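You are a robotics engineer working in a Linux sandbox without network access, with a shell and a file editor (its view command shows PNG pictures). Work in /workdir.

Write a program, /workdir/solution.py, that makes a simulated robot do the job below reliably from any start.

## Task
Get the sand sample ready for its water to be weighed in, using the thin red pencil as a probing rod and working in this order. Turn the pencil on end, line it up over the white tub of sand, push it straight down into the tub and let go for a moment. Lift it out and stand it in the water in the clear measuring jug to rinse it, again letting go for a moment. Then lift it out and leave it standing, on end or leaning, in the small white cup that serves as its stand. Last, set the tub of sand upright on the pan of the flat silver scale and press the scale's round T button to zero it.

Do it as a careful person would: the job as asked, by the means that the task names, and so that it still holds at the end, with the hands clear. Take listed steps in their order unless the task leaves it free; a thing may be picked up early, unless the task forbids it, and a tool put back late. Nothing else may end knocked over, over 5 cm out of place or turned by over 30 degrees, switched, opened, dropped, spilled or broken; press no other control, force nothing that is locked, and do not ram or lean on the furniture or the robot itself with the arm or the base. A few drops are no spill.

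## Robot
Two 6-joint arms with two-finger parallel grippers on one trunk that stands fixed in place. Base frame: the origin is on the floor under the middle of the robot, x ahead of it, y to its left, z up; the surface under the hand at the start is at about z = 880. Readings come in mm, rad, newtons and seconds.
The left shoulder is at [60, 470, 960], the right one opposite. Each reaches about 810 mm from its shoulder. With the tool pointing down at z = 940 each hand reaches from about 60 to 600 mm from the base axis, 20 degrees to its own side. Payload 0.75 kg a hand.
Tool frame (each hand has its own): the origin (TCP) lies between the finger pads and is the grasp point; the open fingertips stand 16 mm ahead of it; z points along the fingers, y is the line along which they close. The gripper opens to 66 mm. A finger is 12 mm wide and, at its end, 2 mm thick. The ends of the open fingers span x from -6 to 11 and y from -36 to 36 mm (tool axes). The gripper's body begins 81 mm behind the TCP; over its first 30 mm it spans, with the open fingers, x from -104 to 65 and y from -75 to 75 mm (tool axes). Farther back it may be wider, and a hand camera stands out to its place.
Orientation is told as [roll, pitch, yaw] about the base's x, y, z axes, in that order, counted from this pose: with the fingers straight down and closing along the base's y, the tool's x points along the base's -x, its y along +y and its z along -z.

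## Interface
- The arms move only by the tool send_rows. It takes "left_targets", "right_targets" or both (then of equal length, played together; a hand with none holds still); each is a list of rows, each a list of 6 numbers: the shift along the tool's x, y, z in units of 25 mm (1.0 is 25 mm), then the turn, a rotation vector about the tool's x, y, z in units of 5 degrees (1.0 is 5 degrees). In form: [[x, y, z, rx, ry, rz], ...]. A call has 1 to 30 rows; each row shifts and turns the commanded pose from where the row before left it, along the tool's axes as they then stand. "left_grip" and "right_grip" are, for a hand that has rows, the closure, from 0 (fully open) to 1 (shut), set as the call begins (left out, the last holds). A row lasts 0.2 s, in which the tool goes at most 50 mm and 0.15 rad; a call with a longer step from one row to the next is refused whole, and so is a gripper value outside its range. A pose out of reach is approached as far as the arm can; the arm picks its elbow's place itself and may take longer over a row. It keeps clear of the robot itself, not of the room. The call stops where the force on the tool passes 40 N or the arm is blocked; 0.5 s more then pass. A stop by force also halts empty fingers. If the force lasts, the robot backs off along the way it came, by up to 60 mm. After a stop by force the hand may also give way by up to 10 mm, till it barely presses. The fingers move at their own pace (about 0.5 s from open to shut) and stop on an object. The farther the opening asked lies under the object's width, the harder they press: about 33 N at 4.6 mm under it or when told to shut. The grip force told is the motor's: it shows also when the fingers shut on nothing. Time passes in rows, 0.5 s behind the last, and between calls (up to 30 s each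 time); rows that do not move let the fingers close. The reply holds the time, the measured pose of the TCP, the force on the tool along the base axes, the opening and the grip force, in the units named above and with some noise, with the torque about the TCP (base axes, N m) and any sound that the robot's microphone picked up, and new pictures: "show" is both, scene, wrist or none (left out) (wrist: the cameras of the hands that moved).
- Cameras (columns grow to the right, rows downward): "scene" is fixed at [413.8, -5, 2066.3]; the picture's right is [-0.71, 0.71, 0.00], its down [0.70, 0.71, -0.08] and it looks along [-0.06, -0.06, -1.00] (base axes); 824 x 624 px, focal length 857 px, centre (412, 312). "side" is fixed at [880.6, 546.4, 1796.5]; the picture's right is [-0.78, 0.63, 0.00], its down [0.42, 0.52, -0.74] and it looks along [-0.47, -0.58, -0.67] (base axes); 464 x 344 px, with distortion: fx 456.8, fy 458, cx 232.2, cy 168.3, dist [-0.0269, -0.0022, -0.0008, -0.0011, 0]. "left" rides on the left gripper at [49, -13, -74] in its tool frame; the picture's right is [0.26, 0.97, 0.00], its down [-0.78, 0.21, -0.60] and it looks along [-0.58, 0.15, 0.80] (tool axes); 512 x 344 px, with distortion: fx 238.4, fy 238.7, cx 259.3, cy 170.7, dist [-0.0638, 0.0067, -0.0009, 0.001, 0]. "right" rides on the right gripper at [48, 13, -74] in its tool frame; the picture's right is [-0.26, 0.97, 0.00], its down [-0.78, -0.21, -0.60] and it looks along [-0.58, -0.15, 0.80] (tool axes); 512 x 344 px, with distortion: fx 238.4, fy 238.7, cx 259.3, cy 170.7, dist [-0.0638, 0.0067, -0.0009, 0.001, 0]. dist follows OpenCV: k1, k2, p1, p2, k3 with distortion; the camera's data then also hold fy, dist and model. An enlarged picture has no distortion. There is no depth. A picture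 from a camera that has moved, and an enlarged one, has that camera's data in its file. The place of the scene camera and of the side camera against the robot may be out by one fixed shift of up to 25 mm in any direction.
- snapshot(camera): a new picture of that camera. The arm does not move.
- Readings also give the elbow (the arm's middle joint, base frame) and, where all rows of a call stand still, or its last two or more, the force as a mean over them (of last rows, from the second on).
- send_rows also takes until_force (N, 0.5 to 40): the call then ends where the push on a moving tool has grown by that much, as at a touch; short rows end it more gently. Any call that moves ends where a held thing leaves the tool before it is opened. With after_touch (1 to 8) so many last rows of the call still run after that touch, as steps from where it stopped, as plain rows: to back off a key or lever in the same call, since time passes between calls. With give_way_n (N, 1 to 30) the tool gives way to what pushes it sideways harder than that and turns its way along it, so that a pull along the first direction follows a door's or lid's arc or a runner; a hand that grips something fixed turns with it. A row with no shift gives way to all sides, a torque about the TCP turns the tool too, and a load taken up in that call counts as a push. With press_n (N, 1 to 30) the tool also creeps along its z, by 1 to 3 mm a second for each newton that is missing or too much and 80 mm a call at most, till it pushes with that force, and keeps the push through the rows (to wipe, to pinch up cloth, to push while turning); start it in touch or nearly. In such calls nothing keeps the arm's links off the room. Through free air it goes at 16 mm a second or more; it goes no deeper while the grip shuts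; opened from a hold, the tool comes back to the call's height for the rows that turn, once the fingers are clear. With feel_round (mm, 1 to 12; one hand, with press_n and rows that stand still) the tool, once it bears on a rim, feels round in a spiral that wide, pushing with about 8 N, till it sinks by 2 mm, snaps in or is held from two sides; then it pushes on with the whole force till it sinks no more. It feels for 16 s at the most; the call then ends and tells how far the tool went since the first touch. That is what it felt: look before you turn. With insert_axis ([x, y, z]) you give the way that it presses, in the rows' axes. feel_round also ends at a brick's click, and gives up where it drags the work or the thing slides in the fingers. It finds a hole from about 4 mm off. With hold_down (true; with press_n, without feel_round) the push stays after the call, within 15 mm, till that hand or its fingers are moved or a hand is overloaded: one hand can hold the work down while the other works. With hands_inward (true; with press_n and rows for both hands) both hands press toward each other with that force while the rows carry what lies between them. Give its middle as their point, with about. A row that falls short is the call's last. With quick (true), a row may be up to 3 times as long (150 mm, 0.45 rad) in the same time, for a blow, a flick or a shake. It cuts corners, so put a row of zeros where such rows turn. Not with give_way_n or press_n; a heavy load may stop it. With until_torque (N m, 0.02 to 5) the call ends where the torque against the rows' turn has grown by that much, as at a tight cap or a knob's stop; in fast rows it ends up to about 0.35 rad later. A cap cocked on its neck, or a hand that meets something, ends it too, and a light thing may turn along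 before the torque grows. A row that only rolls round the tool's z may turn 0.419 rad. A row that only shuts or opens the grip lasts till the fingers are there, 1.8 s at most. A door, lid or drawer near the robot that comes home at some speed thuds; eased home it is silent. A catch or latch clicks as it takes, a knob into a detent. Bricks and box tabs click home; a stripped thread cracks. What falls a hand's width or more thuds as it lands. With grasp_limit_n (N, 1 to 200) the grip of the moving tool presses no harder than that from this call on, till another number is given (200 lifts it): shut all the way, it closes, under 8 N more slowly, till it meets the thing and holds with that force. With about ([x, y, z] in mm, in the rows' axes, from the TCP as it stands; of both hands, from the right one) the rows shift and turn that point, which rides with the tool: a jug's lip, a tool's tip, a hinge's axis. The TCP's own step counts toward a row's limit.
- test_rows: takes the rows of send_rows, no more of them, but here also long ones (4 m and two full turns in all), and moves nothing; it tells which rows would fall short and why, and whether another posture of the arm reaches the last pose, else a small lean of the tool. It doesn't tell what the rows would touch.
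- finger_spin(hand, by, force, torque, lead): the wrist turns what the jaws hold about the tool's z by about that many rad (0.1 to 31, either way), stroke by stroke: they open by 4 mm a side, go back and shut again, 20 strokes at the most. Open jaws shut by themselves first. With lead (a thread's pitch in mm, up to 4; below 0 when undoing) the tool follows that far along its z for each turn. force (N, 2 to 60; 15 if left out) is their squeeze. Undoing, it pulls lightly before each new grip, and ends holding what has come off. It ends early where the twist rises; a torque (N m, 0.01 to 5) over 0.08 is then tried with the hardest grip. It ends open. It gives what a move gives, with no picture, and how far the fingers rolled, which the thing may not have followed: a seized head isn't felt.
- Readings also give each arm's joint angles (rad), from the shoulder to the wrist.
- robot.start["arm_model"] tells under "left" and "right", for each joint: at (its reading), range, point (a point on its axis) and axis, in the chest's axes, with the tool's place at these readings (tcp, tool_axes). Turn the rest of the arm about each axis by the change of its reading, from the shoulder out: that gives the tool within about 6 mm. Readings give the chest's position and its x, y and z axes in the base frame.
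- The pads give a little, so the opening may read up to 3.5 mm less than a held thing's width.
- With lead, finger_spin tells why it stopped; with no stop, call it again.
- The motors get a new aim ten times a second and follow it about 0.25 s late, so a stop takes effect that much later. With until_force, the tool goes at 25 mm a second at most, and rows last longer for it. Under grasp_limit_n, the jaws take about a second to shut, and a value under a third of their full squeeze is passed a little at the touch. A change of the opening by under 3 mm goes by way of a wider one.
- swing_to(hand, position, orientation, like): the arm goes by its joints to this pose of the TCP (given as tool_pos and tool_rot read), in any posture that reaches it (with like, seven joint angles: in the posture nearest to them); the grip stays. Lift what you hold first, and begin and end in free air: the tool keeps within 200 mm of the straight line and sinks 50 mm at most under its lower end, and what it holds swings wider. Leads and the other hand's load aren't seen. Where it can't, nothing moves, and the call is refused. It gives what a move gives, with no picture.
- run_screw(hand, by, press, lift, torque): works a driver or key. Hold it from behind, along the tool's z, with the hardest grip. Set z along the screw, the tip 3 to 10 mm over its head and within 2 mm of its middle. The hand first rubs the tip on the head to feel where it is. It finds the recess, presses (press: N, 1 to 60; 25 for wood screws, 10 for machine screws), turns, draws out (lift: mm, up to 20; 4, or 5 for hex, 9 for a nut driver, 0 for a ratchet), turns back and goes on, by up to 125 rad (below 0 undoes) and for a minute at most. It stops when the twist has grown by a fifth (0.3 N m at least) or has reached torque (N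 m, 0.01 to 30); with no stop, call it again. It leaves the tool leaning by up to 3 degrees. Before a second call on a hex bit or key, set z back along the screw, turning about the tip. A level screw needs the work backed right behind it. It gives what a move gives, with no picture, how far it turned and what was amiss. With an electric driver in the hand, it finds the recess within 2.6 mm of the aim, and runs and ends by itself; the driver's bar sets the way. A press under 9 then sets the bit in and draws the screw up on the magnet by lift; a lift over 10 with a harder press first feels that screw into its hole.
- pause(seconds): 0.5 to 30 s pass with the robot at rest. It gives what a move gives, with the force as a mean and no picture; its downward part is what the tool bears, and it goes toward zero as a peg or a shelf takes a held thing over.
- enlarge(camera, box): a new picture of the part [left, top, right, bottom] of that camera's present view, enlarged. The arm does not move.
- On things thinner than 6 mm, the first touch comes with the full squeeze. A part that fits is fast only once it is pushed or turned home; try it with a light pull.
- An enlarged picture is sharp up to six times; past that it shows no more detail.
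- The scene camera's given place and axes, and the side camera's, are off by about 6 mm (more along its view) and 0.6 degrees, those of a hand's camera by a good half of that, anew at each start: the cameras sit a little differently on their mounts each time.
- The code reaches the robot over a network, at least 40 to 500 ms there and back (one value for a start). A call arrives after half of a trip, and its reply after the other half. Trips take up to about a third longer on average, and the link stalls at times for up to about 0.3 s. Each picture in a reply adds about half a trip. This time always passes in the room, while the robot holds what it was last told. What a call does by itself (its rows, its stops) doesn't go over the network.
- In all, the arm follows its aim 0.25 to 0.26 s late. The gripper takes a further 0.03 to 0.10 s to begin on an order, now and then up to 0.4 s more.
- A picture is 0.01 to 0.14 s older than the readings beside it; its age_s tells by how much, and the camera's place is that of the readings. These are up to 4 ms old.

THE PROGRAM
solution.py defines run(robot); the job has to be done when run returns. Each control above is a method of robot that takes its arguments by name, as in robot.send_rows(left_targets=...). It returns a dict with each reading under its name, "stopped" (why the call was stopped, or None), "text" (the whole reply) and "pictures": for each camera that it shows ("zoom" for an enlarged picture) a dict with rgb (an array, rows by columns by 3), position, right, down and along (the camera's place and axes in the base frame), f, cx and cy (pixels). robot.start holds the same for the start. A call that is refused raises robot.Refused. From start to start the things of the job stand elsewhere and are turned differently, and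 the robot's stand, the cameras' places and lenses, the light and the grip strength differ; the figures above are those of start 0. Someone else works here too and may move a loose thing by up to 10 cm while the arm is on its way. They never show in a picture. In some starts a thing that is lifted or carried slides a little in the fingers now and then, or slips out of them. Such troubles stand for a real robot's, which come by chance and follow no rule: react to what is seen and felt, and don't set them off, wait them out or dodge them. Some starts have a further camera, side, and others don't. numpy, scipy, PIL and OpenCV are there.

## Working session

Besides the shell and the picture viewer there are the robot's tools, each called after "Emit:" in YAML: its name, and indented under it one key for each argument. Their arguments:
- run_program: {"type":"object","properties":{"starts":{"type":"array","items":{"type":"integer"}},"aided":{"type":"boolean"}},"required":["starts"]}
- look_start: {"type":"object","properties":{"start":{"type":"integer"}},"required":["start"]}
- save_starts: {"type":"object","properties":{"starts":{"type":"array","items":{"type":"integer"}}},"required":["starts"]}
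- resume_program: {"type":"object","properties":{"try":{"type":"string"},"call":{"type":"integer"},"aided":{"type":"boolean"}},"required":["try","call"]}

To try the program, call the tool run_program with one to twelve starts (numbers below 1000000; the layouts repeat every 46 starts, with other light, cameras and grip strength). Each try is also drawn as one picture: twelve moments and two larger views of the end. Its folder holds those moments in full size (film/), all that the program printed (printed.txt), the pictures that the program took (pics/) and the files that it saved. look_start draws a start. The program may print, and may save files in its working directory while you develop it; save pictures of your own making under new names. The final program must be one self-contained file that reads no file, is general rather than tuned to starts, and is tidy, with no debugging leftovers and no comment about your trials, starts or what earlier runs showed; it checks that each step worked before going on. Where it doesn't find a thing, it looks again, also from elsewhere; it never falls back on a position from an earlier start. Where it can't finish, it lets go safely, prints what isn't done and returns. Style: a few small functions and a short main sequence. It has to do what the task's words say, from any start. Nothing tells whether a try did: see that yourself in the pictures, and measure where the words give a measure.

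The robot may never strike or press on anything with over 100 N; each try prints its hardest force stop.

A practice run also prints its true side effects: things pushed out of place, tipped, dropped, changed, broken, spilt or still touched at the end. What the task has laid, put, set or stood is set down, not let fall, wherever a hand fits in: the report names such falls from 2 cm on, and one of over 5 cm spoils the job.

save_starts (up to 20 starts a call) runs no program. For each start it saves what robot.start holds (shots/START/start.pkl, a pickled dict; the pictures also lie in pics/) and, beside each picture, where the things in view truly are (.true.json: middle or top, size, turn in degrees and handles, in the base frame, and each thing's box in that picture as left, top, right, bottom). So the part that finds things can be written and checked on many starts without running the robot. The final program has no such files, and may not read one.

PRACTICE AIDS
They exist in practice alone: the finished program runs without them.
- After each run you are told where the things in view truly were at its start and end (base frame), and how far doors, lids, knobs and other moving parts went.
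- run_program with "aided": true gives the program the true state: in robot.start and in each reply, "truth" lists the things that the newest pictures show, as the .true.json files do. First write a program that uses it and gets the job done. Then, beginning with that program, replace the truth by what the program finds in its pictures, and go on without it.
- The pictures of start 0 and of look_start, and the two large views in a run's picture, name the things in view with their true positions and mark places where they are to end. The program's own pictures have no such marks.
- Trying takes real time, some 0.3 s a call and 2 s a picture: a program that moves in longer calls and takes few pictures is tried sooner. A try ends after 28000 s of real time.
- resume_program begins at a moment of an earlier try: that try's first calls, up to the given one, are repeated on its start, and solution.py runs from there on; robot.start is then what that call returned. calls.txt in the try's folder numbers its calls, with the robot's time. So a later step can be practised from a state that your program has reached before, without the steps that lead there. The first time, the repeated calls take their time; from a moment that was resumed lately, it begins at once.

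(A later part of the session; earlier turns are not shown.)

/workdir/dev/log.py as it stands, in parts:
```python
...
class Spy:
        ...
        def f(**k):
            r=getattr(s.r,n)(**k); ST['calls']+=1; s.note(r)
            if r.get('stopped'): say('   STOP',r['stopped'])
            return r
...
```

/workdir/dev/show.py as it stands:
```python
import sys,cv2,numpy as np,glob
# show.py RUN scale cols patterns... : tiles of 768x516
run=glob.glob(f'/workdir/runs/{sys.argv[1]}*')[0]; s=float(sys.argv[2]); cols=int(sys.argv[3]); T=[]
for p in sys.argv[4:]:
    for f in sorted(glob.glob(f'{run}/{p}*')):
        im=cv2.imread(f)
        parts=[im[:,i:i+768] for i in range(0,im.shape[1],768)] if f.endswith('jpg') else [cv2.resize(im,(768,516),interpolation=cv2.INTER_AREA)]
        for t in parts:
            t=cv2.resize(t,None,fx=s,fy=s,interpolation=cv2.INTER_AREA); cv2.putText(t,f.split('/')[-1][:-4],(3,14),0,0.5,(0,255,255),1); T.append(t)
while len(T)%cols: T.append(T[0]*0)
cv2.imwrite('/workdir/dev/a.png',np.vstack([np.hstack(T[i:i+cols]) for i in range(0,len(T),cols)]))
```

Emit:
run_program:
  starts: [1,2,9,30]
  aided: true

```text
start 1: the program ran to its end; ended at 471 s after 221 calls; force stops 0; side effects: none; picture: runs/021_start1/film.png
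truly, at the start (base frame, mm): pencil middle [401.0, 220.0, 884.0], turned 76.0 degrees; sand tub middle [422.0, -81.0, 923.0], turned -57.0 degrees; measuring jug middle [615.0, 214.0, 952.0], turned -4.0 degrees; dosing cup middle [565.0, 56.0, 923.0], turned 68.0 degrees; kitchen scale pan top [678.0, -147.0, 898.0], turned -90.0 degrees; kitchen scale tare button middle [573.0, -212.0, 899.0], slid to -0.0 (shut 0.0, open 2.0); mixer switch middle [616.0, 410.0, 1157.0], turned to -60.0 degrees (shut -60.0, open 60.0); marker pen middle [380.0, -247.0, 889.0], turned -90.0 degrees; gauging trowel middle [380.0, -805.0, 908.0], turned -90.0 degrees; belt start button middle [604.0, -606.0, 943.0], slid to -0.0 (shut 0.0, open 4.0); belt stop button middle [604.0, -672.0, 943.0], slid to -0.0 (shut 0.0, open 4.0); mixer paddle middle [690.0, 410.0, 977.0], turned to -0.0 degrees (shut 0.0, open 360.0); mixing bowl middle [690.0, 410.0, 965.0], turned -90.0 degrees; belt direction switch middle [667.0, -606.0, 944.0], turned to -35.0 degrees (shut -35.0, open 35.0)
truly, at the end (base frame, mm): pencil middle [542.0, 60.0, 959.0], turned -13.0 degrees; sand tub middle [677.0, -151.0, 941.0], turned -50.0 degrees; measuring jug middle [615.0, 214.0, 952.0], turned -3.0 degrees; dosing cup middle [564.0, 56.0, 923.0], turned 67.0 degrees; kitchen scale pan top [678.0, -147.0, 898.0], turned -90.0 degrees; kitchen scale tare button middle [573.0, -212.0, 899.0], slid to -0.0 (shut 0.0, open 2.0); mixer switch middle [616.0, 410.0, 1157.0], turned to -60.0 degrees (shut -60.0, open 60.0); marker pen middle [380.0, -247.0, 889.0], turned -90.0 degrees; gauging trowel middle [380.0, -805.0, 908.0], turned -90.0 degrees; belt start button middle [604.0, -606.0, 943.0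], slid to -0.0 (shut 0.0, open 4.0); belt stop button middle [604.0, -672.0, 943.0], slid to -0.0 (shut 0.0, open 4.0)
truly, parts that move: kitchen scale tare button slides from 0 (shut) to 2 (open) mm: -0 at the start, -0 to 2 on the way, -0 at the end; mixer switch turns from -60 (shut) to 60 (open) degrees: -60 at the start, -60 to -60 on the way, -60 at the end; belt start button slides from 0 (shut) to 4 (open) mm: -0 at the start, -0 to -0 on the way, -0 at the end; belt stop button slides from 0 (shut) to 4 (open) mm: -0 at the start, -0 to -0 on the way, -0 at the end; mixer paddle turns from 0 (shut) to 360 (open) degrees: -0 at the start, -0 to -0 on the way, -0 at the end; belt direction switch turns from -35 (shut) to 35 (open) degrees: -35 at the start, -35 to -35 on the way, -35 at the end; mixer head slides from 0 (shut) to 170 (open) mm: 0 at the start, 0 to 0 on the way, 0 at the end; plasticiser pump slides from 0 (shut) to 13 (open) mm: -0 at the start, -0 to -0 on the way, -0 at the end
[ WARN:0@20.059] global loadsave.cpp:1063 imwrite_ Unsupported depth image for selected encoder is fallbacked to CV_8U.
Done: probing the sand
Done: rinsing the pencil
Done: standing the pencil in its cup
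Done: setting the tub on the scale
While zeroing the scale: the scale does not show zero
While zeroing the scale: the scale does not show zero
While zeroing the scale: the scale does not show zero
Done: zeroing the scale

start 2: the program ran to its end; ended at 527 s after 233 calls; force stops 0; side effects: pencil is still touched; picture: runs/021_start2/film.png
truly, at the start (base frame, mm): pencil middle [241.0, 87.0, 884.0], turned 96.0 degrees; sand tub middle [330.0, -50.0, 923.0], turned -90.0 degrees; measuring jug middle [580.0, 221.0, 952.0], turned 31.0 degrees; dosing cup middle [514.0, 67.0, 923.0], turned -96.0 degrees; kitchen scale pan top [538.0, -130.0, 898.0], turned -90.0 degrees; kitchen scale tare button middle [433.0, -195.0, 899.0], slid to -0.0 (shut 0.0, open 2.0); mixer switch middle [566.0, 460.0, 1157.0], turned to -60.0 degrees (shut -60.0, open 60.0); belt start button middle [554.0, -556.0, 943.0], slid to -0.0 (shut 0.0, open 4.0); gauging trowel middle [330.0, -755.0, 908.0], turned -90.0 degrees; marker pen middle [240.0, -230.0, 889.0], turned -90.0 degrees; belt stop button middle [554.0, -622.0, 943.0], slid to -0.0 (shut 0.0, open 4.0); mixer paddle middle [640.0, 460.0, 977.0], turned to -0.0 degrees (shut 0.0, open 360.0); belt direction switch middle [617.0, -556.0, 944.0], turned to -35.0 degrees (shut -35.0, open 35.0); mixing bowl middle [640.0, 460.0, 965.0], turned -90.0 degrees; belt speed switch middle [617.0, -622.0, 944.0], turned to -35.0 degrees (shut -35.0, open 35.0); mixer head middle [725.0, 460.0, 1180.0], slid to 0.0 (shut 0.0, open 170.0)
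truly, at the end (base frame, mm): pencil middle [474.0, 84.0, 1055.0], turned -21.0 degrees; sand tub middle [332.0, -62.0, 923.0], turned -92.0 degrees; measuring jug middle [580.0, 225.0, 952.0], turned 34.0 degrees; dosing cup middle [514.0, 67.0, 923.0], turned -96.0 degrees; kitchen scale pan top [538.0, -130.0, 898.0], turned -90.0 degrees; kitchen scale tare button middle [433.0, -195.0, 899.0], slid to -0.0 (shut 0.0, open 2.0); marker pen middle [240.0, -230.0, 889.0], turned -90.0 degrees; kitchen scale middle [520.0, -130.0, 889.0], turned -90.0 degrees; mixer switch middle [566.0, 460.0, 1157.0], turned to -60.0 degrees (shut -60.0, open 60.0); mixer paddle middle [640.0, 460.0, 977.0], turned to -0.0 degrees (shut 0.0, open 360.0)
truly, parts that move: kitchen scale tare button slides from 0 (shut) to 2 (open) mm: -0 at the start, -0 to -0 on the way, -0 at the end; mixer switch turns from -60 (shut) to 60 (open) degrees: -60 at the start, -60 to -60 on the way, -60 at the end; belt start button slides from 0 (shut) to 4 (open) mm: -0 at the start, -0 to -0 on the way, -0 at the end; belt stop button slides from 0 (shut) to 4 (open) mm: -0 at the start, -0 to -0 on the way, -0 at the end; mixer paddle turns from 0 (shut) to 360 (open) degrees: -0 at the start, -0 to -0 on the way, -0 at the end; belt direction switch turns from -35 (shut) to 35 (open) degrees: -35 at the start, -35 to -35 on the way, -35 at the end; belt speed switch turns from -35 (shut) to 35 (open) degrees: -35 at the start, -35 to -35 on the way, -35 at the end; mixer head slides from 0 (shut) to 170 (open) mm: 0 at the start, 0 to 0 on the way, 0 at the end
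[ WARN:0@24.077] global loadsave.cpp:1063 imwrite_ Unsupported depth image for selected encoder is fallbacked to CV_8U.
While probing the sand: the pencil is no longer where it was
While probing the sand: the pencil is not to be seen
Done: probing the sand
While rinsing the pencil: the pencil is no longer where it was
While rinsing the pencil: the pencil is no longer where it was
Done: rinsing the pencil
While standing the pencil in its cup: the pencil is not to be seen in the hand
While standing the pencil in its cup: the pencil is not to be seen in the hand
While standing the pencil in its cup: the pencil is not to be seen in the hand
While standing the pencil in its cup: the pencil is not to be seen in the hand
Not done: standing the pencil in its cup, setting the tub on the scale, zeroing the scale

start 9: the program ran to its end; ended at 381 s after 189 calls; force stops 0; side effects: none; picture: runs/021_start9/film.png
truly, at the start (base frame, mm): pencil middle [468.0, 108.0, 884.0], turned 173.0 degrees; sand tub middle [287.0, -8.0, 923.0], turned 58.0 degrees; measuring jug middle [693.0, 214.0, 952.0], turned -19.0 degrees; dosing cup middle [513.0, 219.0, 923.0], turned -155.0 degrees; kitchen scale pan top [628.0, -81.0, 898.0], turned -90.0 degrees; kitchen scale tare button middle [523.0, -146.0, 899.0], slid to -0.0 (shut 0.0, open 2.0); belt start button middle [554.0, -556.0, 943.0], slid to -0.0 (shut 0.0, open 4.0); gauging trowel middle [330.0, -755.0, 908.0], turned -90.0 degrees; belt stop button middle [554.0, -622.0, 943.0], slid to -0.0 (shut 0.0, open 4.0); belt direction switch middle [617.0, -556.0, 944.0], turned to -35.0 degrees (shut -35.0, open 35.0); marker pen middle [330.0, -181.0, 889.0], turned -90.0 degrees; belt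 speed switch middle [617.0, -622.0, 944.0], turned to -35.0 degrees (shut -35.0, open 35.0); mixer switch middle [566.0, 460.0, 1157.0], turned to -60.0 degrees (shut -60.0, open 60.0); emergency stop middle [696.0, -556.0, 961.0], slid to 0.0 (shut 0.0, open 7.0)
truly, at the end (base frame, mm): pencil middle [491.0, 217.0, 959.0], turned 8.0 degrees; sand tub middle [632.0, -81.0, 941.0], turned 57.0 degrees; measuring jug middle [693.0, 215.0, 952.0], turned -19.0 degrees; dosing cup middle [513.0, 220.0, 923.0], turned -154.0 degrees; kitchen scale pan top [628.0, -81.0, 898.0], turned -90.0 degrees; kitchen scale tare button middle [523.0, -146.0, 899.0], slid to -0.0 (shut 0.0, open 2.0); mixer switch middle [566.0, 460.0, 1157.0], turned to -60.0 degrees (shut -60.0, open 60.0); gauging trowel middle [330.0, -755.0, 908.0], turned -90.0 degrees; belt start button middle [554.0, -556.0, 943.0], slid to -0.0 (shut 0.0, open 4.0); belt stop button middle [554.0, -622.0, 943.0], slid to -0.0 (shut 0.0, open 4.0); marker pen middle [330.0, -181.0, 889.0], turned -90.0 degrees; mixer paddle middle [640.0, 460.0, 977.0], turned to -0.0 degrees (shut 0.0, open 360.0); belt direction switch middle [617.0, -556.0, 944.0], turned to -35.0 degrees (shut -35.0, open 35.0); mixing bowl middle [640.0, 460.0, 965.0], turned -90.0 degrees; belt speed switch middle [617.0, -622.0, 944.0], turned to -35.0 degrees (shut -35.0, open 35.0); mixer head middle [725.0, 460.0, 1180.0], slid to 0.0 (shut 0.0, open 170.0)
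truly, parts that move: kitchen scale tare button slides from 0 (shut) to 2 (open) mm: -0 at the start, -0 to 2 on the way, -0 at the end; belt start button slides from 0 (shut) to 4 (open) mm: -0 at the start, -0 to -0 on the way, -0 at the end; belt stop button slides from 0 (shut) to 4 (open) mm: -0 at the start, -0 to -0 on the way, -0 at the end; belt direction switch turns from -35 (shut) to 35 (open) degrees: -35 at the start, -35 to -35 on the way, -35 at the end; belt speed switch turns from -35 (shut) to 35 (open) degrees: -35 at the start, -35 to -35 on the way, -35 at the end; mixer switch turns from -60 (shut) to 60 (open) degrees: -60 at the start, -60 to -60 on the way, -60 at the end; emergency stop slides from 0 (shut) to 7 (open) mm: 0 at the start, 0 to 0 on the way, 0 at the end; mixer paddle turns from 0 (shut) to 360 (open) degrees: -0 at the start, -0 to -0 on the way, -0 at the end
[ WARN:0@27.227] global loadsave.cpp:1063 imwrite_ Unsupported depth image for selected encoder is fallbacked to CV_8U.
Done: probing the sand
While rinsing the pencil: the pencil is no longer where it was
Done: rinsing the pencil
Done: standing the pencil in its cup
Done: setting the tub on the scale
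Done: zeroing the scale

start 30: the program ran to its end; ended at 585 s after 285 calls; force stops 0; side effects: none; picture: runs/021_start30/film.png
truly, at the start (base frame, mm): pencil middle [292.0, 27.0, 884.0], turned 157.0 degrees; sand tub middle [346.0, -183.0, 923.0], turned -4.0 degrees; measuring jug middle [487.0, 98.0, 952.0], turned -179.0 degrees; dosing cup middle [639.0, -62.0, 923.0], turned 134.0 degrees; kitchen scale pan top [664.0, -230.0, 898.0], turned -90.0 degrees; kitchen scale tare button middle [559.0, -295.0, 899.0], slid to -0.0 (shut 0.0, open 2.0); mixer switch middle [566.0, 360.0, 1157.0], turned to -60.0 degrees (shut -60.0, open 60.0); marker pen middle [366.0, -330.0, 889.0], turned -90.0 degrees; mixer paddle middle [640.0, 360.0, 977.0], turned to -0.0 degrees (shut 0.0, open 360.0); mixing bowl middle [640.0, 360.0, 965.0], turned -90.0 degrees; mixer head middle [725.0, 360.0, 1180.0], slid to 0.0 (shut 0.0, open 170.0)
truly, at the end (base frame, mm): pencil middle [613.0, -62.0, 959.0], turned -5.0 degrees; sand tub middle [679.0, -233.0, 941.0], turned -10.0 degrees; measuring jug middle [487.0, 98.0, 952.0], turned -179.0 degrees; dosing cup middle [635.0, -62.0, 923.0], turned 132.0 degrees; kitchen scale pan top [664.0, -230.0, 898.0], turned -90.0 degrees; kitchen scale tare button middle [559.0, -295.0, 899.0], slid to -0.0 (shut 0.0, open 2.0); marker pen middle [366.0, -330.0, 889.0], turned -90.0 degrees; belt start button middle [554.0, -656.0, 943.0], slid to -0.0 (shut 0.0, open 4.0); gauging trowel middle [330.0, -855.0, 908.0], turned -90.0 degrees; belt stop button middle [554.0, -722.0, 943.0], slid to -0.0 (shut 0.0, open 4.0); mixing bowl middle [640.0, 360.0, 965.0], turned -90.0 degrees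; belt direction switch middle [617.0, -656.0, 944.0], turned to -35.0 degrees (shut -35.0, open 35.0)
truly, parts that move: kitchen scale tare button slides from 0 (shut) to 2 (open) mm: -0 at the start, -0 to 2 on the way, -0 at the end; mixer switch turns from -60 (shut) to 60 (open) degrees: -60 at the start, -60 to -60 on the way, -60 at the end; mixer paddle turns from 0 (shut) to 360 (open) degrees: -0 at the start, -0 to -0 on the way, -0 at the end; mixer head slides from 0 (shut) to 170 (open) mm: 0 at the start, 0 to 0 on the way, 0 at the end; belt start button slides from 0 (shut) to 4 (open) mm: -0 at the start, -0 to -0 on the way, -0 at the end; belt stop button slides from 0 (shut) to 4 (open) mm: -0 at the start, -0 to -0 on the way, -0 at the end; belt direction switch turns from -35 (shut) to 35 (open) degrees: -35 at the start, -35 to -35 on the way, -35 at the end; belt speed switch turns from -35 (shut) to 35 (open) degrees: -35 at the start, -35 to -35 on the way, -35 at the end
[ WARN:0@29.436] global loadsave.cpp:1063 imwrite_ Unsupported depth image for selected encoder is fallbacked to CV_8U.
Done: probing the sand
Done: rinsing the pencil
Done: standing the pencil in its cup
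Done: setting the tub on the scale
While zeroing the scale: the scale does not show zero
While zeroing the scale: the scale does not show zero
While zeroing the scale: the scale does not show zero
While zeroing the scale: the scale does not show zero
While zeroing the scale: the scale does not show zero
While zeroing the scale: the scale does not show zero
While zeroing the scale: the scale does not show zero
While zeroing the scale: the scale does not show zero
Not done: zeroing the scale
```

```bash
cd /workdir/runs; grep -v 'hand_error\|settle\|grip' 021_start2/out.txt | cut -c1-190 | head -64; for s in 1 9 30; do echo == $s; grep 'zero\|moved' 021_start$s/out.txt | grep -v 'sand tub' | cut -c1-100 | head -12; done
```

```text
[6 5s]   zero 1.00
[10 16s] mount [ 2.2 -1.8 -5.9]
[16 32s] mount [ 2.3 -0.1 -3.5]
[24 41s] survey scale[ 555.1 -144.9    0. ] tub[346.9 -66.4   0. ] cup[529.5  52.7   0. ] jug[579.3 197.9   0. ] jugyaw 33 31.0 sunk -5.2
[24 41s]   fit_pencil 0.83 [0.84] c[256.   70.1 884. ] lean 90 az -83 | err [-0.6  1.6  0. ] true lean 90 az -84 lo 880
[24 41s]   fit_pencil 0.18 [0.2] c[307.2 -44.6 951. ] lean 39 az 146 | err [  49.4 -114.1   67. ] true lean 90 az -84 lo 880
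[24 41s]   fit_pencil 0.09 [0.07] c[541.7 213.  963.5] lean 21 az -137 | err [288.  141.6  79.5] true lean 90 az -84 lo 880
[24 41s]   fit_pencil 0.10 [0.11] c[536.   24.2 968.3] lean 8 az -168 | err [279.9 -47.9  84.3] true lean 90 az -84 lo 880
[24 41s] PICK for tub left al 90 d s140 tilt 0
[26 51s]   fit_pencil 0.61 [0.84, 0.42] c[256.   69.9 884. ] lean 90 az -83 | err [-0.6  1.4 -0. ] true lean 90 az -84 lo 880
[29 56s]   fit_pencil 0.41 [0.84, 0.43, 0.0] c[256.   69.7 884. ] lean 90 az -83 | err [-43.5 -88.8   0. ] true lean 90 az -85 lo 880
[29 56s] ## While probing the sand: the pencil is no longer where it was
[38 69s] survey scale[ 555.1 -144.9    0. ] tub[346.9 -66.4   0. ] cup[529.5  52.7   0. ] jug[579.3 197.9   0. ] jugyaw 33 31.0 sunk -5.2
[38 69s]   fit_pencil 0.83 [0.84] c[297.6 159.6 884. ] lean 90 az -84 | err [-0.7  1.   0. ] true lean 90 az -85 lo 880
[38 69s]   fit_pencil 0.07 [0.08] c[369.6 -95.8 944.5] lean 45 az -10 | err [  68.5 -256.3   60.5] true lean 90 az -85 lo 880
[38 69s]   fit_pencil 0.09 [0.07] c[543.4 214.  963.4] lean 21 az -137 | err [246.7  52.6  79.4] true lean 90 az -85 lo 880
[38 69s]   fit_pencil 0.08 [0.1] c[536.1  24.6 968.3] lean 7 az -170 | err [ 237.  -137.4   84.3] true lean 90 az -85 lo 880
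[38 69s] PICK for tub left al 90 d s140 tilt 0
[40 79s]   fit_pencil 0.61 [0.84, 0.42] c[297.7 159.4 884. ] lean 90 az -84 | err [-0.6  0.8  0. ] true lean 90 az -85 lo 880
[43 84s]   fit_pencil 0.54 [0.84, 0.41, 0.4] c[297.7 159.6 884. ] lean 90 az -84 | err [-0.6  1.   0. ] true lean 90 az -85 lo 880
[44 86s]   ease at [304.7  99.6 895.5] short [0.7 0.2 1.5] F [4.8, -7.5, 14.9]
[46 89s]   hold [-9.1 -1.7 11.3] al 89 ytilt 0.3 w 6.1
[47 92s] STAND tub tilt 93 q [ -43.  -50.   86. -111.   70.  131.] az 98
[53 111s]   fit_pencil 0.26 [0.53, 0.01] c[ 346.2 -105.6 1083.5] lean 24 az 86 | err [  3.8 -38.8  21.5] true lean 0 az -118 lo 976
[53 111s]   hold [-17.1   1.3  22.6] al 65 ytilt -2.5 w 6.1
[54 111s]   check tub ['[346.5 -67. ] 0.25', '[346.5 -67. ] 0.25'] shift [-0.4 -0.5  0. ] err [-0.4 -0.1  0. ] yaw 0
[54 111s] STAND tub tilt 68 q [-43. -60.  83. -80.  55. 102.] az 118
[56 117s]    truth moved sand tub [330.0, -50.0, 923.0] -> [331.0, -54.0, 923.0]
[62 124s]    truth moved sand tub [332.0, -57.0, 923.0] -> [332.0, -61.0, 923.0]
[63 127s]   ease at [ 345.3  -31.5 1028.3] short [ 0.3 -0.8 -0.5] F [14.2, -14.1, -1.8]
[72 153s]   fit_pencil 0.10 [0.01, 0.21] c[320.  -34.1 948.6] lean 41 az 95 | err [ 36.4 -30.7  65.6] true lean 89 az -141 lo 878
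[72 153s] ## While probing the sand: the pencil is not to be seen
[78 157s] survey scale[ 555.1 -144.9    0. ] tub[349.  -78.3   0. ] cup[529.5  52.7   0. ] jug[579.3 197.9   0. ] jugyaw 33 31.0 sunk -5.2
[78 157s]   fit_pencil 0.79 [0.81] c[283.   -3.7 884. ] lean 90 az -141 | err [-0.4  0.3  1. ] true lean 89 az -141 lo 878
[78 157s]   fit_pencil 0.12 [0.13] c[321.7 -39.8 952.8] lean 37 az 117 | err [ 38.  -36.5  69.8] true lean 89 az -141 lo 878
[78 157s]   fit_pencil 0.09 [0.1] c[607.6 154.  968.9] lean 3 az -104 | err [327.4 154.6  85.9] true lean 89 az -141 lo 878
[78 157s]   fit_pencil 0.10 [0.1] c[541.8  27.  968. ] lean 9 az 179 | err [259.8  27.9  85. ] true lean 89 az -141 lo 878
[78 157s] PICK for tub right al 78 u s141 tilt 11
[80 168s]   fit_pencil 0.80 [0.81, 0.83] c[283.1  -3.5 884. ] lean 90 az -141 | err [-0.3  0.5  1. ] true lean 89 az -141 lo 878
[85 175s]   fit_pencil 0.80 [0.81, 0.83, 0.83] c[283.1  -3.5 884. ] lean 90 az -141 | err [-0.2  0.4  1. ] true lean 89 az -141 lo 878
[86 178s]   ease at [239.7 -40.7 898.1] short [ 2.  -0.   2.8] F [0.2, 2.4, 10.3]
[88 180s]   hold [14.6  1.2 11.4] al 77 ytilt -0.5 w 6.9
[89 183s] STAND tub tilt 73 q [ 36. -64.  91.  80.  66.  67.] az 118
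[94 200s]   fit_pencil 0.51 [0.73, 0.37] c[ 355.5  -97.7 1022.8] lean 16 az -72 | err [  3.3 -24.  -58.2] true lean 0 az 89 lo 995
[94 200s]   hold [12.6  0.1 14.2] al 71 ytilt 0.8 w 6.1
[95 200s]   check tub ['[349.2 -77.8] 0.38', '[349.2 -77.8] 0.38'] shift [0.2 0.5 0. ] err [0.2 1.1 0. ] yaw 0
[95 200s] STAND tub tilt 67 q [ 47. -71.  80.  52.  51. 108.] az 98
[102 214s]   ease at [ 349.   -85.4 1029.1] short [-1.2 -0.2 -1.4] F [-9.2, -10.4, -4.5]
[112 243s]   fit_pencil 0.52 [0.29, 0.82] c[334.9 -37.2 949.6] lean 40 az 96 | err [-1.7  4.  -4.4] true lean 41 az 96 lo 888
[112 243s] ## Done: probing the sand
[112 243s] PICK for jug left al 45 u s159 tilt 84
[115 254s]   fit_pencil 0.33 [0.28, 0.81, -0.0] c[334.9 -37.2 949.3] lean 41 az 97 | err [-1.7  4.  -4.7] true lean 41 az 96 lo 888
[115 254s] ## While rinsing the pencil: the pencil is no longer where it was
[125 269s] survey scale[ 555.1 -144.9    0. ] tub[348.9 -79.    0. ] cup[529.5  52.7   0. ] jug[579.3 197.8   0. ] jugyaw 33 31.0 sunk -5.2
[125 269s]   fit_pencil 0.60 [0.64] c[340.8 -55.8 884. ] lean 90 az 91 | err [  4.1 -14.8 -70. ] true lean 41 az 96 lo 888
[125 269s]   fit_pencil 0.79 [0.85] c[336.  -40.9 945.9] lean 44 az 97 | err [-0.6  0.2 -8.1] true lean 41 az 96 lo 888
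[125 269s]   fit_pencil 0.10 [0.1] c[610.3 154.9 967. ] lean 13 az -146 | err [277.1 193.4  13. ] true lean 41 az 96 lo 888
[125 269s]   fit_pencil 0.08 [0.1] c[524.3  23.4 968.7] lean 5 az -134 | err [189.2  62.5  14.7] true lean 41 az 96 lo 888
[125 269s] PICK for jug left al 29 u s160 tilt 74
[127 281s]   fit_pencil 0.43 [0.81, 0.12] c[335.7 -39.4 948. ] lean 42 az 96 | err [-0.9  1.8 -5. ] true lean 41 az 96 lo 888
[127 281s] ## While rinsing the pencil: the pencil is no longer where it was
[136 294s] survey scale[ 555.1 -144.9    0. ] tub[348.9 -79.    0. ] cup[529.5  52.7   0. ] jug[579.3 197.8   0. ] jugyaw 33 31.0 sunk -5.2
[136 294s]   fit_pencil 0.60 [0.63] c[341.  -56.4 884. ] lean 90 az 91 | err [  4.3 -15.4 -69. ] true lean 41 az 96 lo 888
[136 294s]   fit_pencil 0.80 [0.85] c[336.  -41.1 946. ] lean 44 az 97 | err [-0.6  0.  -7. ] true lean 41 az 96 lo 888
== 1
[6 5s]   zero 1.00
[172 381s]   zero 0.57
[172 381s] ## While zeroing the scale: the scale does not show zero
[189 411s]   zero 0.66
[189 411s] ## While zeroing the scale: the scale does not show zero
[205 441s]   zero 0.83
[205 441s] ## While zeroing the scale: the scale does not show zero
[221 470s]   zero 0.87
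[221 470s] ## Done: zeroing the scale
== 9
[6 7s]   zero 1.00
[189 381s]   zero 0.86
[189 381s] ## Done: zeroing the scale
== 30
[6 7s]   zero 1.00
[166 372s]   zero 0.66
[166 372s] ## While zeroing the scale: the scale does not show zero
[184 404s]   zero 0.64
[184 404s] ## While zeroing the scale: the scale does not show zero
[200 433s]   zero 0.66
[200 433s] ## While zeroing the scale: the scale does not show zero
[217 464s]   zero 0.73
[217 464s] ## While zeroing the scale: the scale does not show zero
[233 492s]   zero 0.69
[233 492s] ## While zeroing the scale: the scale does not show zero
[249 521s]   zero 0.66
```

```bash
cd /workdir; grep -v 'hand_error\|settle\|grip' runs/021_start2/out.txt | cut -c1-190 | tail -n +65 | grep -v '0\.[01][0-9] \[' | head -30; python3 dev/show.py 021_start2 0.6 4 v053_p v094_p v115_p v127_p; python3 - <<'EOF'
import cv2,glob,numpy as np
fs=[f for s in(1,9,30) for f in sorted(glob.glob(f'/workdir/runs/021_start{s}/zero*.png'),key=lambda f:int(f.split('zero')[1][:-4]))[1:4]]
cv2.imwrite('/workdir/dev/b.png',cv2.resize(np.hstack([cv2.imread(f) for f in fs]),None,fx=2.5,fy=2.5))
EOF
```

```text
[136 294s] PICK for jug left al 29 u s160 tilt 73
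[139 308s]   fit_pencil 0.50 [0.8, 0.24] c[335.3 -37.9 949.6] lean 40 az 97 | err [-1.3  3.3 -3.4] true lean 41 az 96 lo 887
[146 316s]   fit_pencil 0.39 [0.58, 0.34, 0.38] c[335.4 -46.8 946.4] lean 44 az 96 | err [-1.3 -5.7 -6.6] true lean 41 az 96 lo 887
[152 325s]   hold [-1.3  0.8 16.8] al 30 ytilt 0.1 w 6.6
[153 328s] STAND jug tilt 41 q [ -10.  -68.   76.  -40.   59. -110.] az 132
[158 342s]   hold [-10.5   2.3  28.2] al 42 ytilt 7.2 w 6.6
[159 342s]   check jug ['[579.  197.9] 0.15', '[579.  197.9] 0.15'] shift [-0.3  0.1  0. ] err [-1.2 -0.4  0. ] yaw 31
[159 342s] STAND jug tilt 53 q [  -6.  -69.   83.  -58.   58. -105.] az 132
[163 353s]   hold [-3.1  1.9 26.6] al 16 ytilt 2.2 w 6.6
[164 353s]   check jug ['[579.2 197.3] 0.22', '[579.3 197.2] 0.22'] shift [ 0.3 -0.7  0. ] err [-0.9 -1.1  0. ] yaw 163
[170 362s]    truth moved measuring jug [580.0, 221.0, 952.0] -> [580.0, 226.0, 953.0]
[170 364s]   ease at [ 536.8  249.  1060. ] short [ 0.5 -1.   1.4] F [22.0, -7.2, 6.7]
[180 389s]   fit_pencil 0.36 [0.03, 0.76] c[553.2 241.1 968.5] lean 6 az 126 | err [ 1.9  1.6 -1.5] true lean 0 az 109 lo 884
[180 389s] ## Done: rinsing the pencil
[180 389s] PICK for cup left al 45 u s159 tilt 46
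[183 399s]   fit_pencil 0.38 [0.03, 0.74, 0.5] c[552.3 239.1 968.4] lean 7 az 116 | err [ 1.  -0.3 -1.6] true lean 0 az 109 lo 884
[190 409s]   fit_pencil 0.38 [0.03, 0.74, 0.5, 0.43] c[552.2 238.9 968.4] lean 7 az 114 | err [ 0.9 -0.6 -1.6] true lean 0 az 109 lo 884
[193 414s]   hold [-1.8 -1.2 15.1] al 45 ytilt -0.2 w 6.2
[194 418s] STAND cup tilt 65 q [-61. -58.  77.  69.  56.  84.] az 178
[199 430s] ## While standing the pencil in its cup: the pencil is not to be seen in the hand
[206 444s] survey scale[ 555.1 -144.9    0. ] tub[348.7 -78.7   0. ] cup[529.5  52.7   0. ] jug[579.8 201.    0. ] jugyaw 23 34.0 sunk -5.2
[206 444s] STAND cup tilt 65 q [-60. -58.  77.  70.  56.  83.] az 178
[210 462s] ## While standing the pencil in its cup: the pencil is not to be seen in the hand
[217 476s] survey scale[ 555.1 -144.9    0. ] tub[348.6 -78.8   0. ] cup[529.5  52.7   0. ] jug[579.8 201.    0. ] jugyaw 23 34.0 sunk -5.2
[217 476s] STAND cup tilt 65 q [-60. -58.  77.  70.  56.  83.] az 178
[222 496s] ## While standing the pencil in its cup: the pencil is not to be seen in the hand
[229 509s] survey scale[ 555.1 -144.9    0. ] tub[348.7 -78.8   0. ] cup[529.5  52.7   0. ] jug[579.8 201.    0. ] jugyaw 23 34.0 sunk -5.2
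[229 509s] STAND cup tilt 65 q [-60. -58.  77.  70.  56.  83.] az 178
[233 527s] ## While standing the pencil in its cup: the pencil is not to be seen in the hand
[233 527s] ## Not done: standing the pencil in its cup, setting the tub on the scale, zeroing the scale
```

View /workdir/dev/a.png

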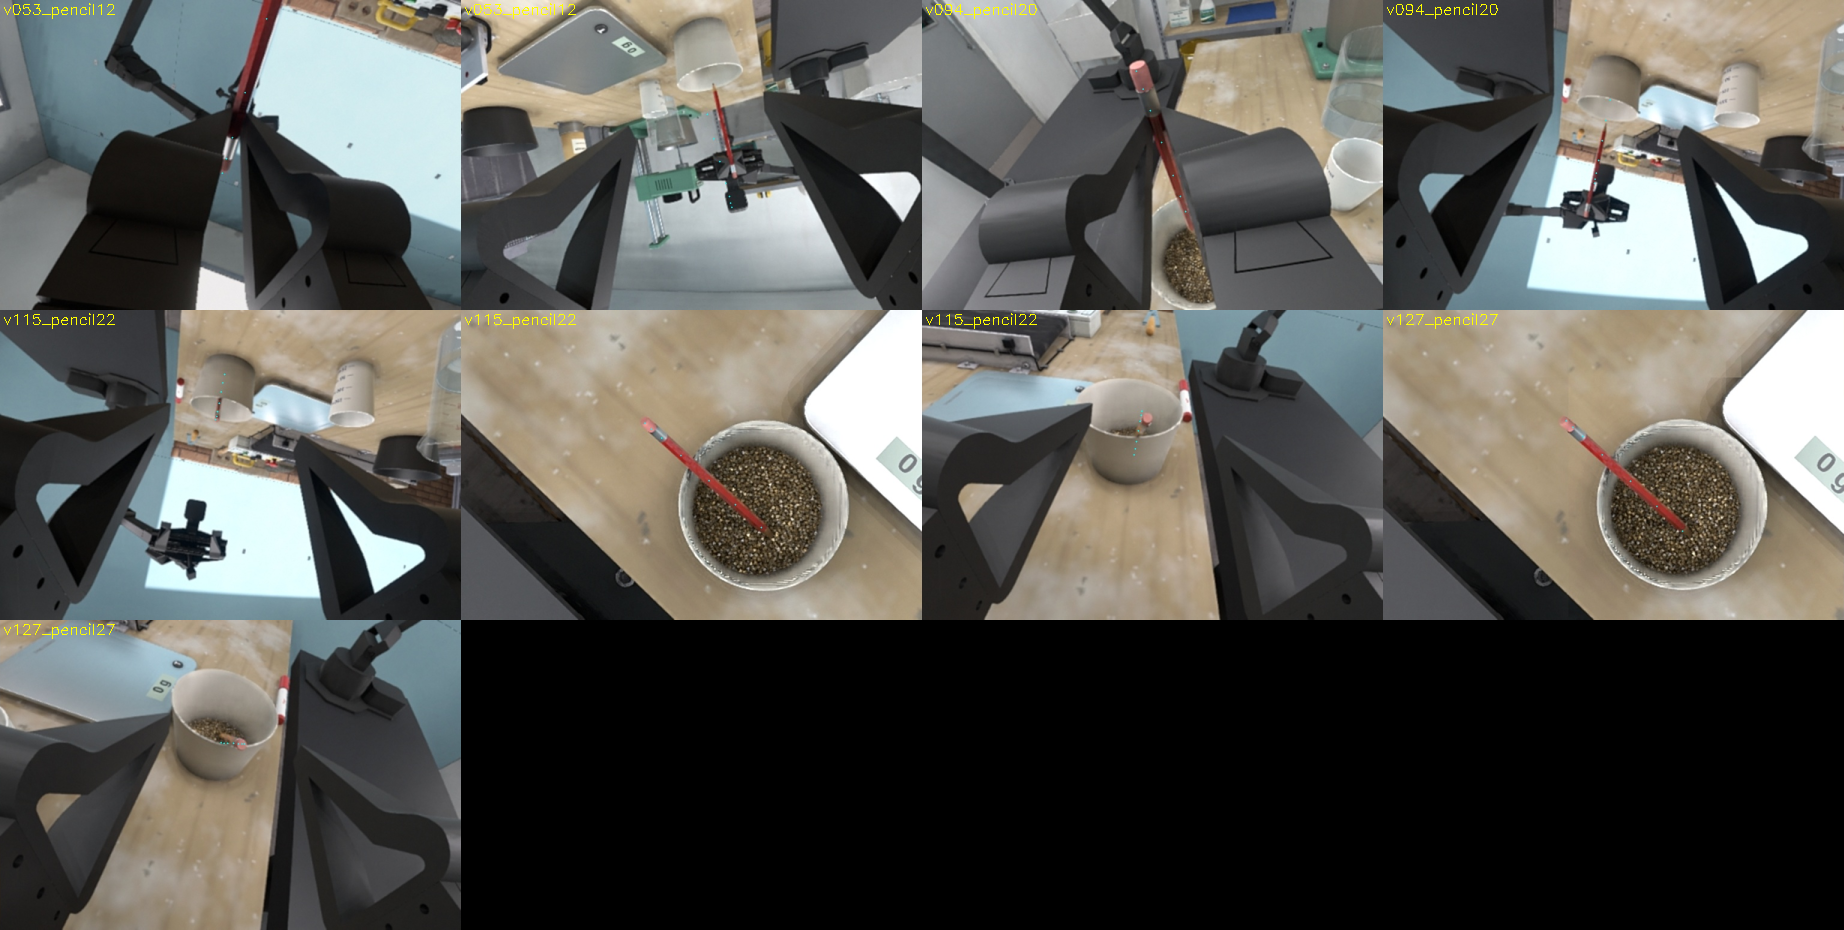

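View /workdir/dev/b.png

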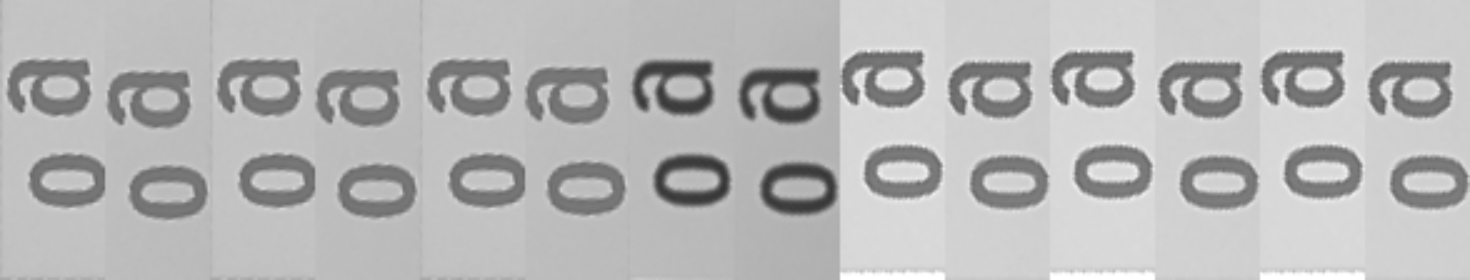

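```bash
cd /workdir; grep 'hand_error' runs/021_start2/out.txt | cut -c1-90 | sed 's/hand_error//' | paste - - - | head -14; python3 dev/show.py 021_start2 0.6 4 v158_p v163_p v180_p v199_p; head -c 600 runs/021_start2/calls.txt; ls runs/021_start2/pics | sed -n 40,50p; du -sh runs
```

```text
[11 18s]    [ 15.5 -21.6  -2.1  -2.8  -1.8   0.2]	[17 33s]    [ 17.  -21.2   1.   -2.2   2.9  -1.1]	[26 51s]    [ 0.9 -3.2 -1.1 -0.5  1.6  0.7]
[29 56s]    [ 0.2  0.5  0.1  0.1 -0.   0.5]	[40 79s]    [ 0.4  0.6  0.6 -0.   0.6 -0.2]	[43 84s]    [-0.3  0.1 -0.7 -0.2 -0.   0.4]
[51 103s]    None	[53 111s]    None	[69 140s]    None
[80 168s]    [ 3.5 -7.3 -3.6  1.8  0.5  1.6]	[85 175s]    [ 0.8 -0.7  0.2 -0.1 -0.1  0.3]	[92 192s]    [ 12.4 -37.6 -49.7   2.4   9.3  -2. ]
[94 200s]    [-3.9  2.8 -3.   1.2  2.   0.2]	[108 227s]    [-0.2  0.2 -0.4  0.1  0.   0.1]	[115 254s]    [-15.3   9.5  -6.8   2.5   0.3   2.8]
[127 281s]    [13.6 -6.2  4.3 -0.5 -3.  -3.1]	[139 308s]    [-4.6 -6.1  0.3 -0.2 -2.2  1.1]	[146 316s]    [ 0.1  0.7 -1.1  0.1  0.2  0. ]
[156 334s]    [ 4.1  3.   5.8  2.3  0.8 -0.6]	[158 342s]    None	[162 351s]    [-0.3 -0.6 -1.2 -0.1 -0.2  0. ]
[163 353s]    None	[176 373s]    None	[183 399s]    [ 1.1 -5.9 11.5 -3.1  4.7 -0.4]
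[190 409s]    [ 1.3  0.8 -0.9  0.2 -0.1  0.1]	[197 424s]    [-6.2 -5.9 -1.4 -1.3 -0.9  0.5]	[199 430s]    None
[208 456s]    [ 0.5 -0.2  0.9  0.  -0.1 -0.1]	[210 462s]    None	[220 489s]    [-0.1  0.2 -0.2 -0.   0.   0. ]
[222 496s]    None	[231 520s]    [ 0.  -0.1  0.1  0.   0.   0. ]	[233 527s]    None
1 2.4 s send_rows
2 4.8 s send_rows
3 5.2 s enlarge
4 5.6 s enlarge
5 6.0 s enlarge
6 6.4 s enlarge
7 11.0 s send_rows
8 12.2 s send_rows
9 15.1 s send_rows
10 16.3 s send_rows
11 17.7 s send_rows
12 22.6 s send_rows
13 26.2 s send_rows
14 27.4 s send_rows
15 30.3 s send_rows
16 31.6 s send_rows
17 32.9 s send_rows
18 37.9 s send_rows
19 39.3 s send_rows
20 40.7 s send_rows
21 41.1 s enlarge
22 41.5 s enlarge
23 42.0 s enlarge
24 42.4 s enlarge
25 50.0 s send_rows
26 51.2 s send_rows
27 53.3 s send_rows
28 54.9 s send_rows
29 56.0 s send_rows
30 58.2 s send_rows
31 60.2 s send_rows
32 61.8 s s036_left.png
045_zoom.json
045_zoom.png
046_zoom.json
046_zoom.png
047_zoom.json
047_zoom.png
048_zoom.json
048_zoom.png
051_left.json
051_left.png
551M	runs
```

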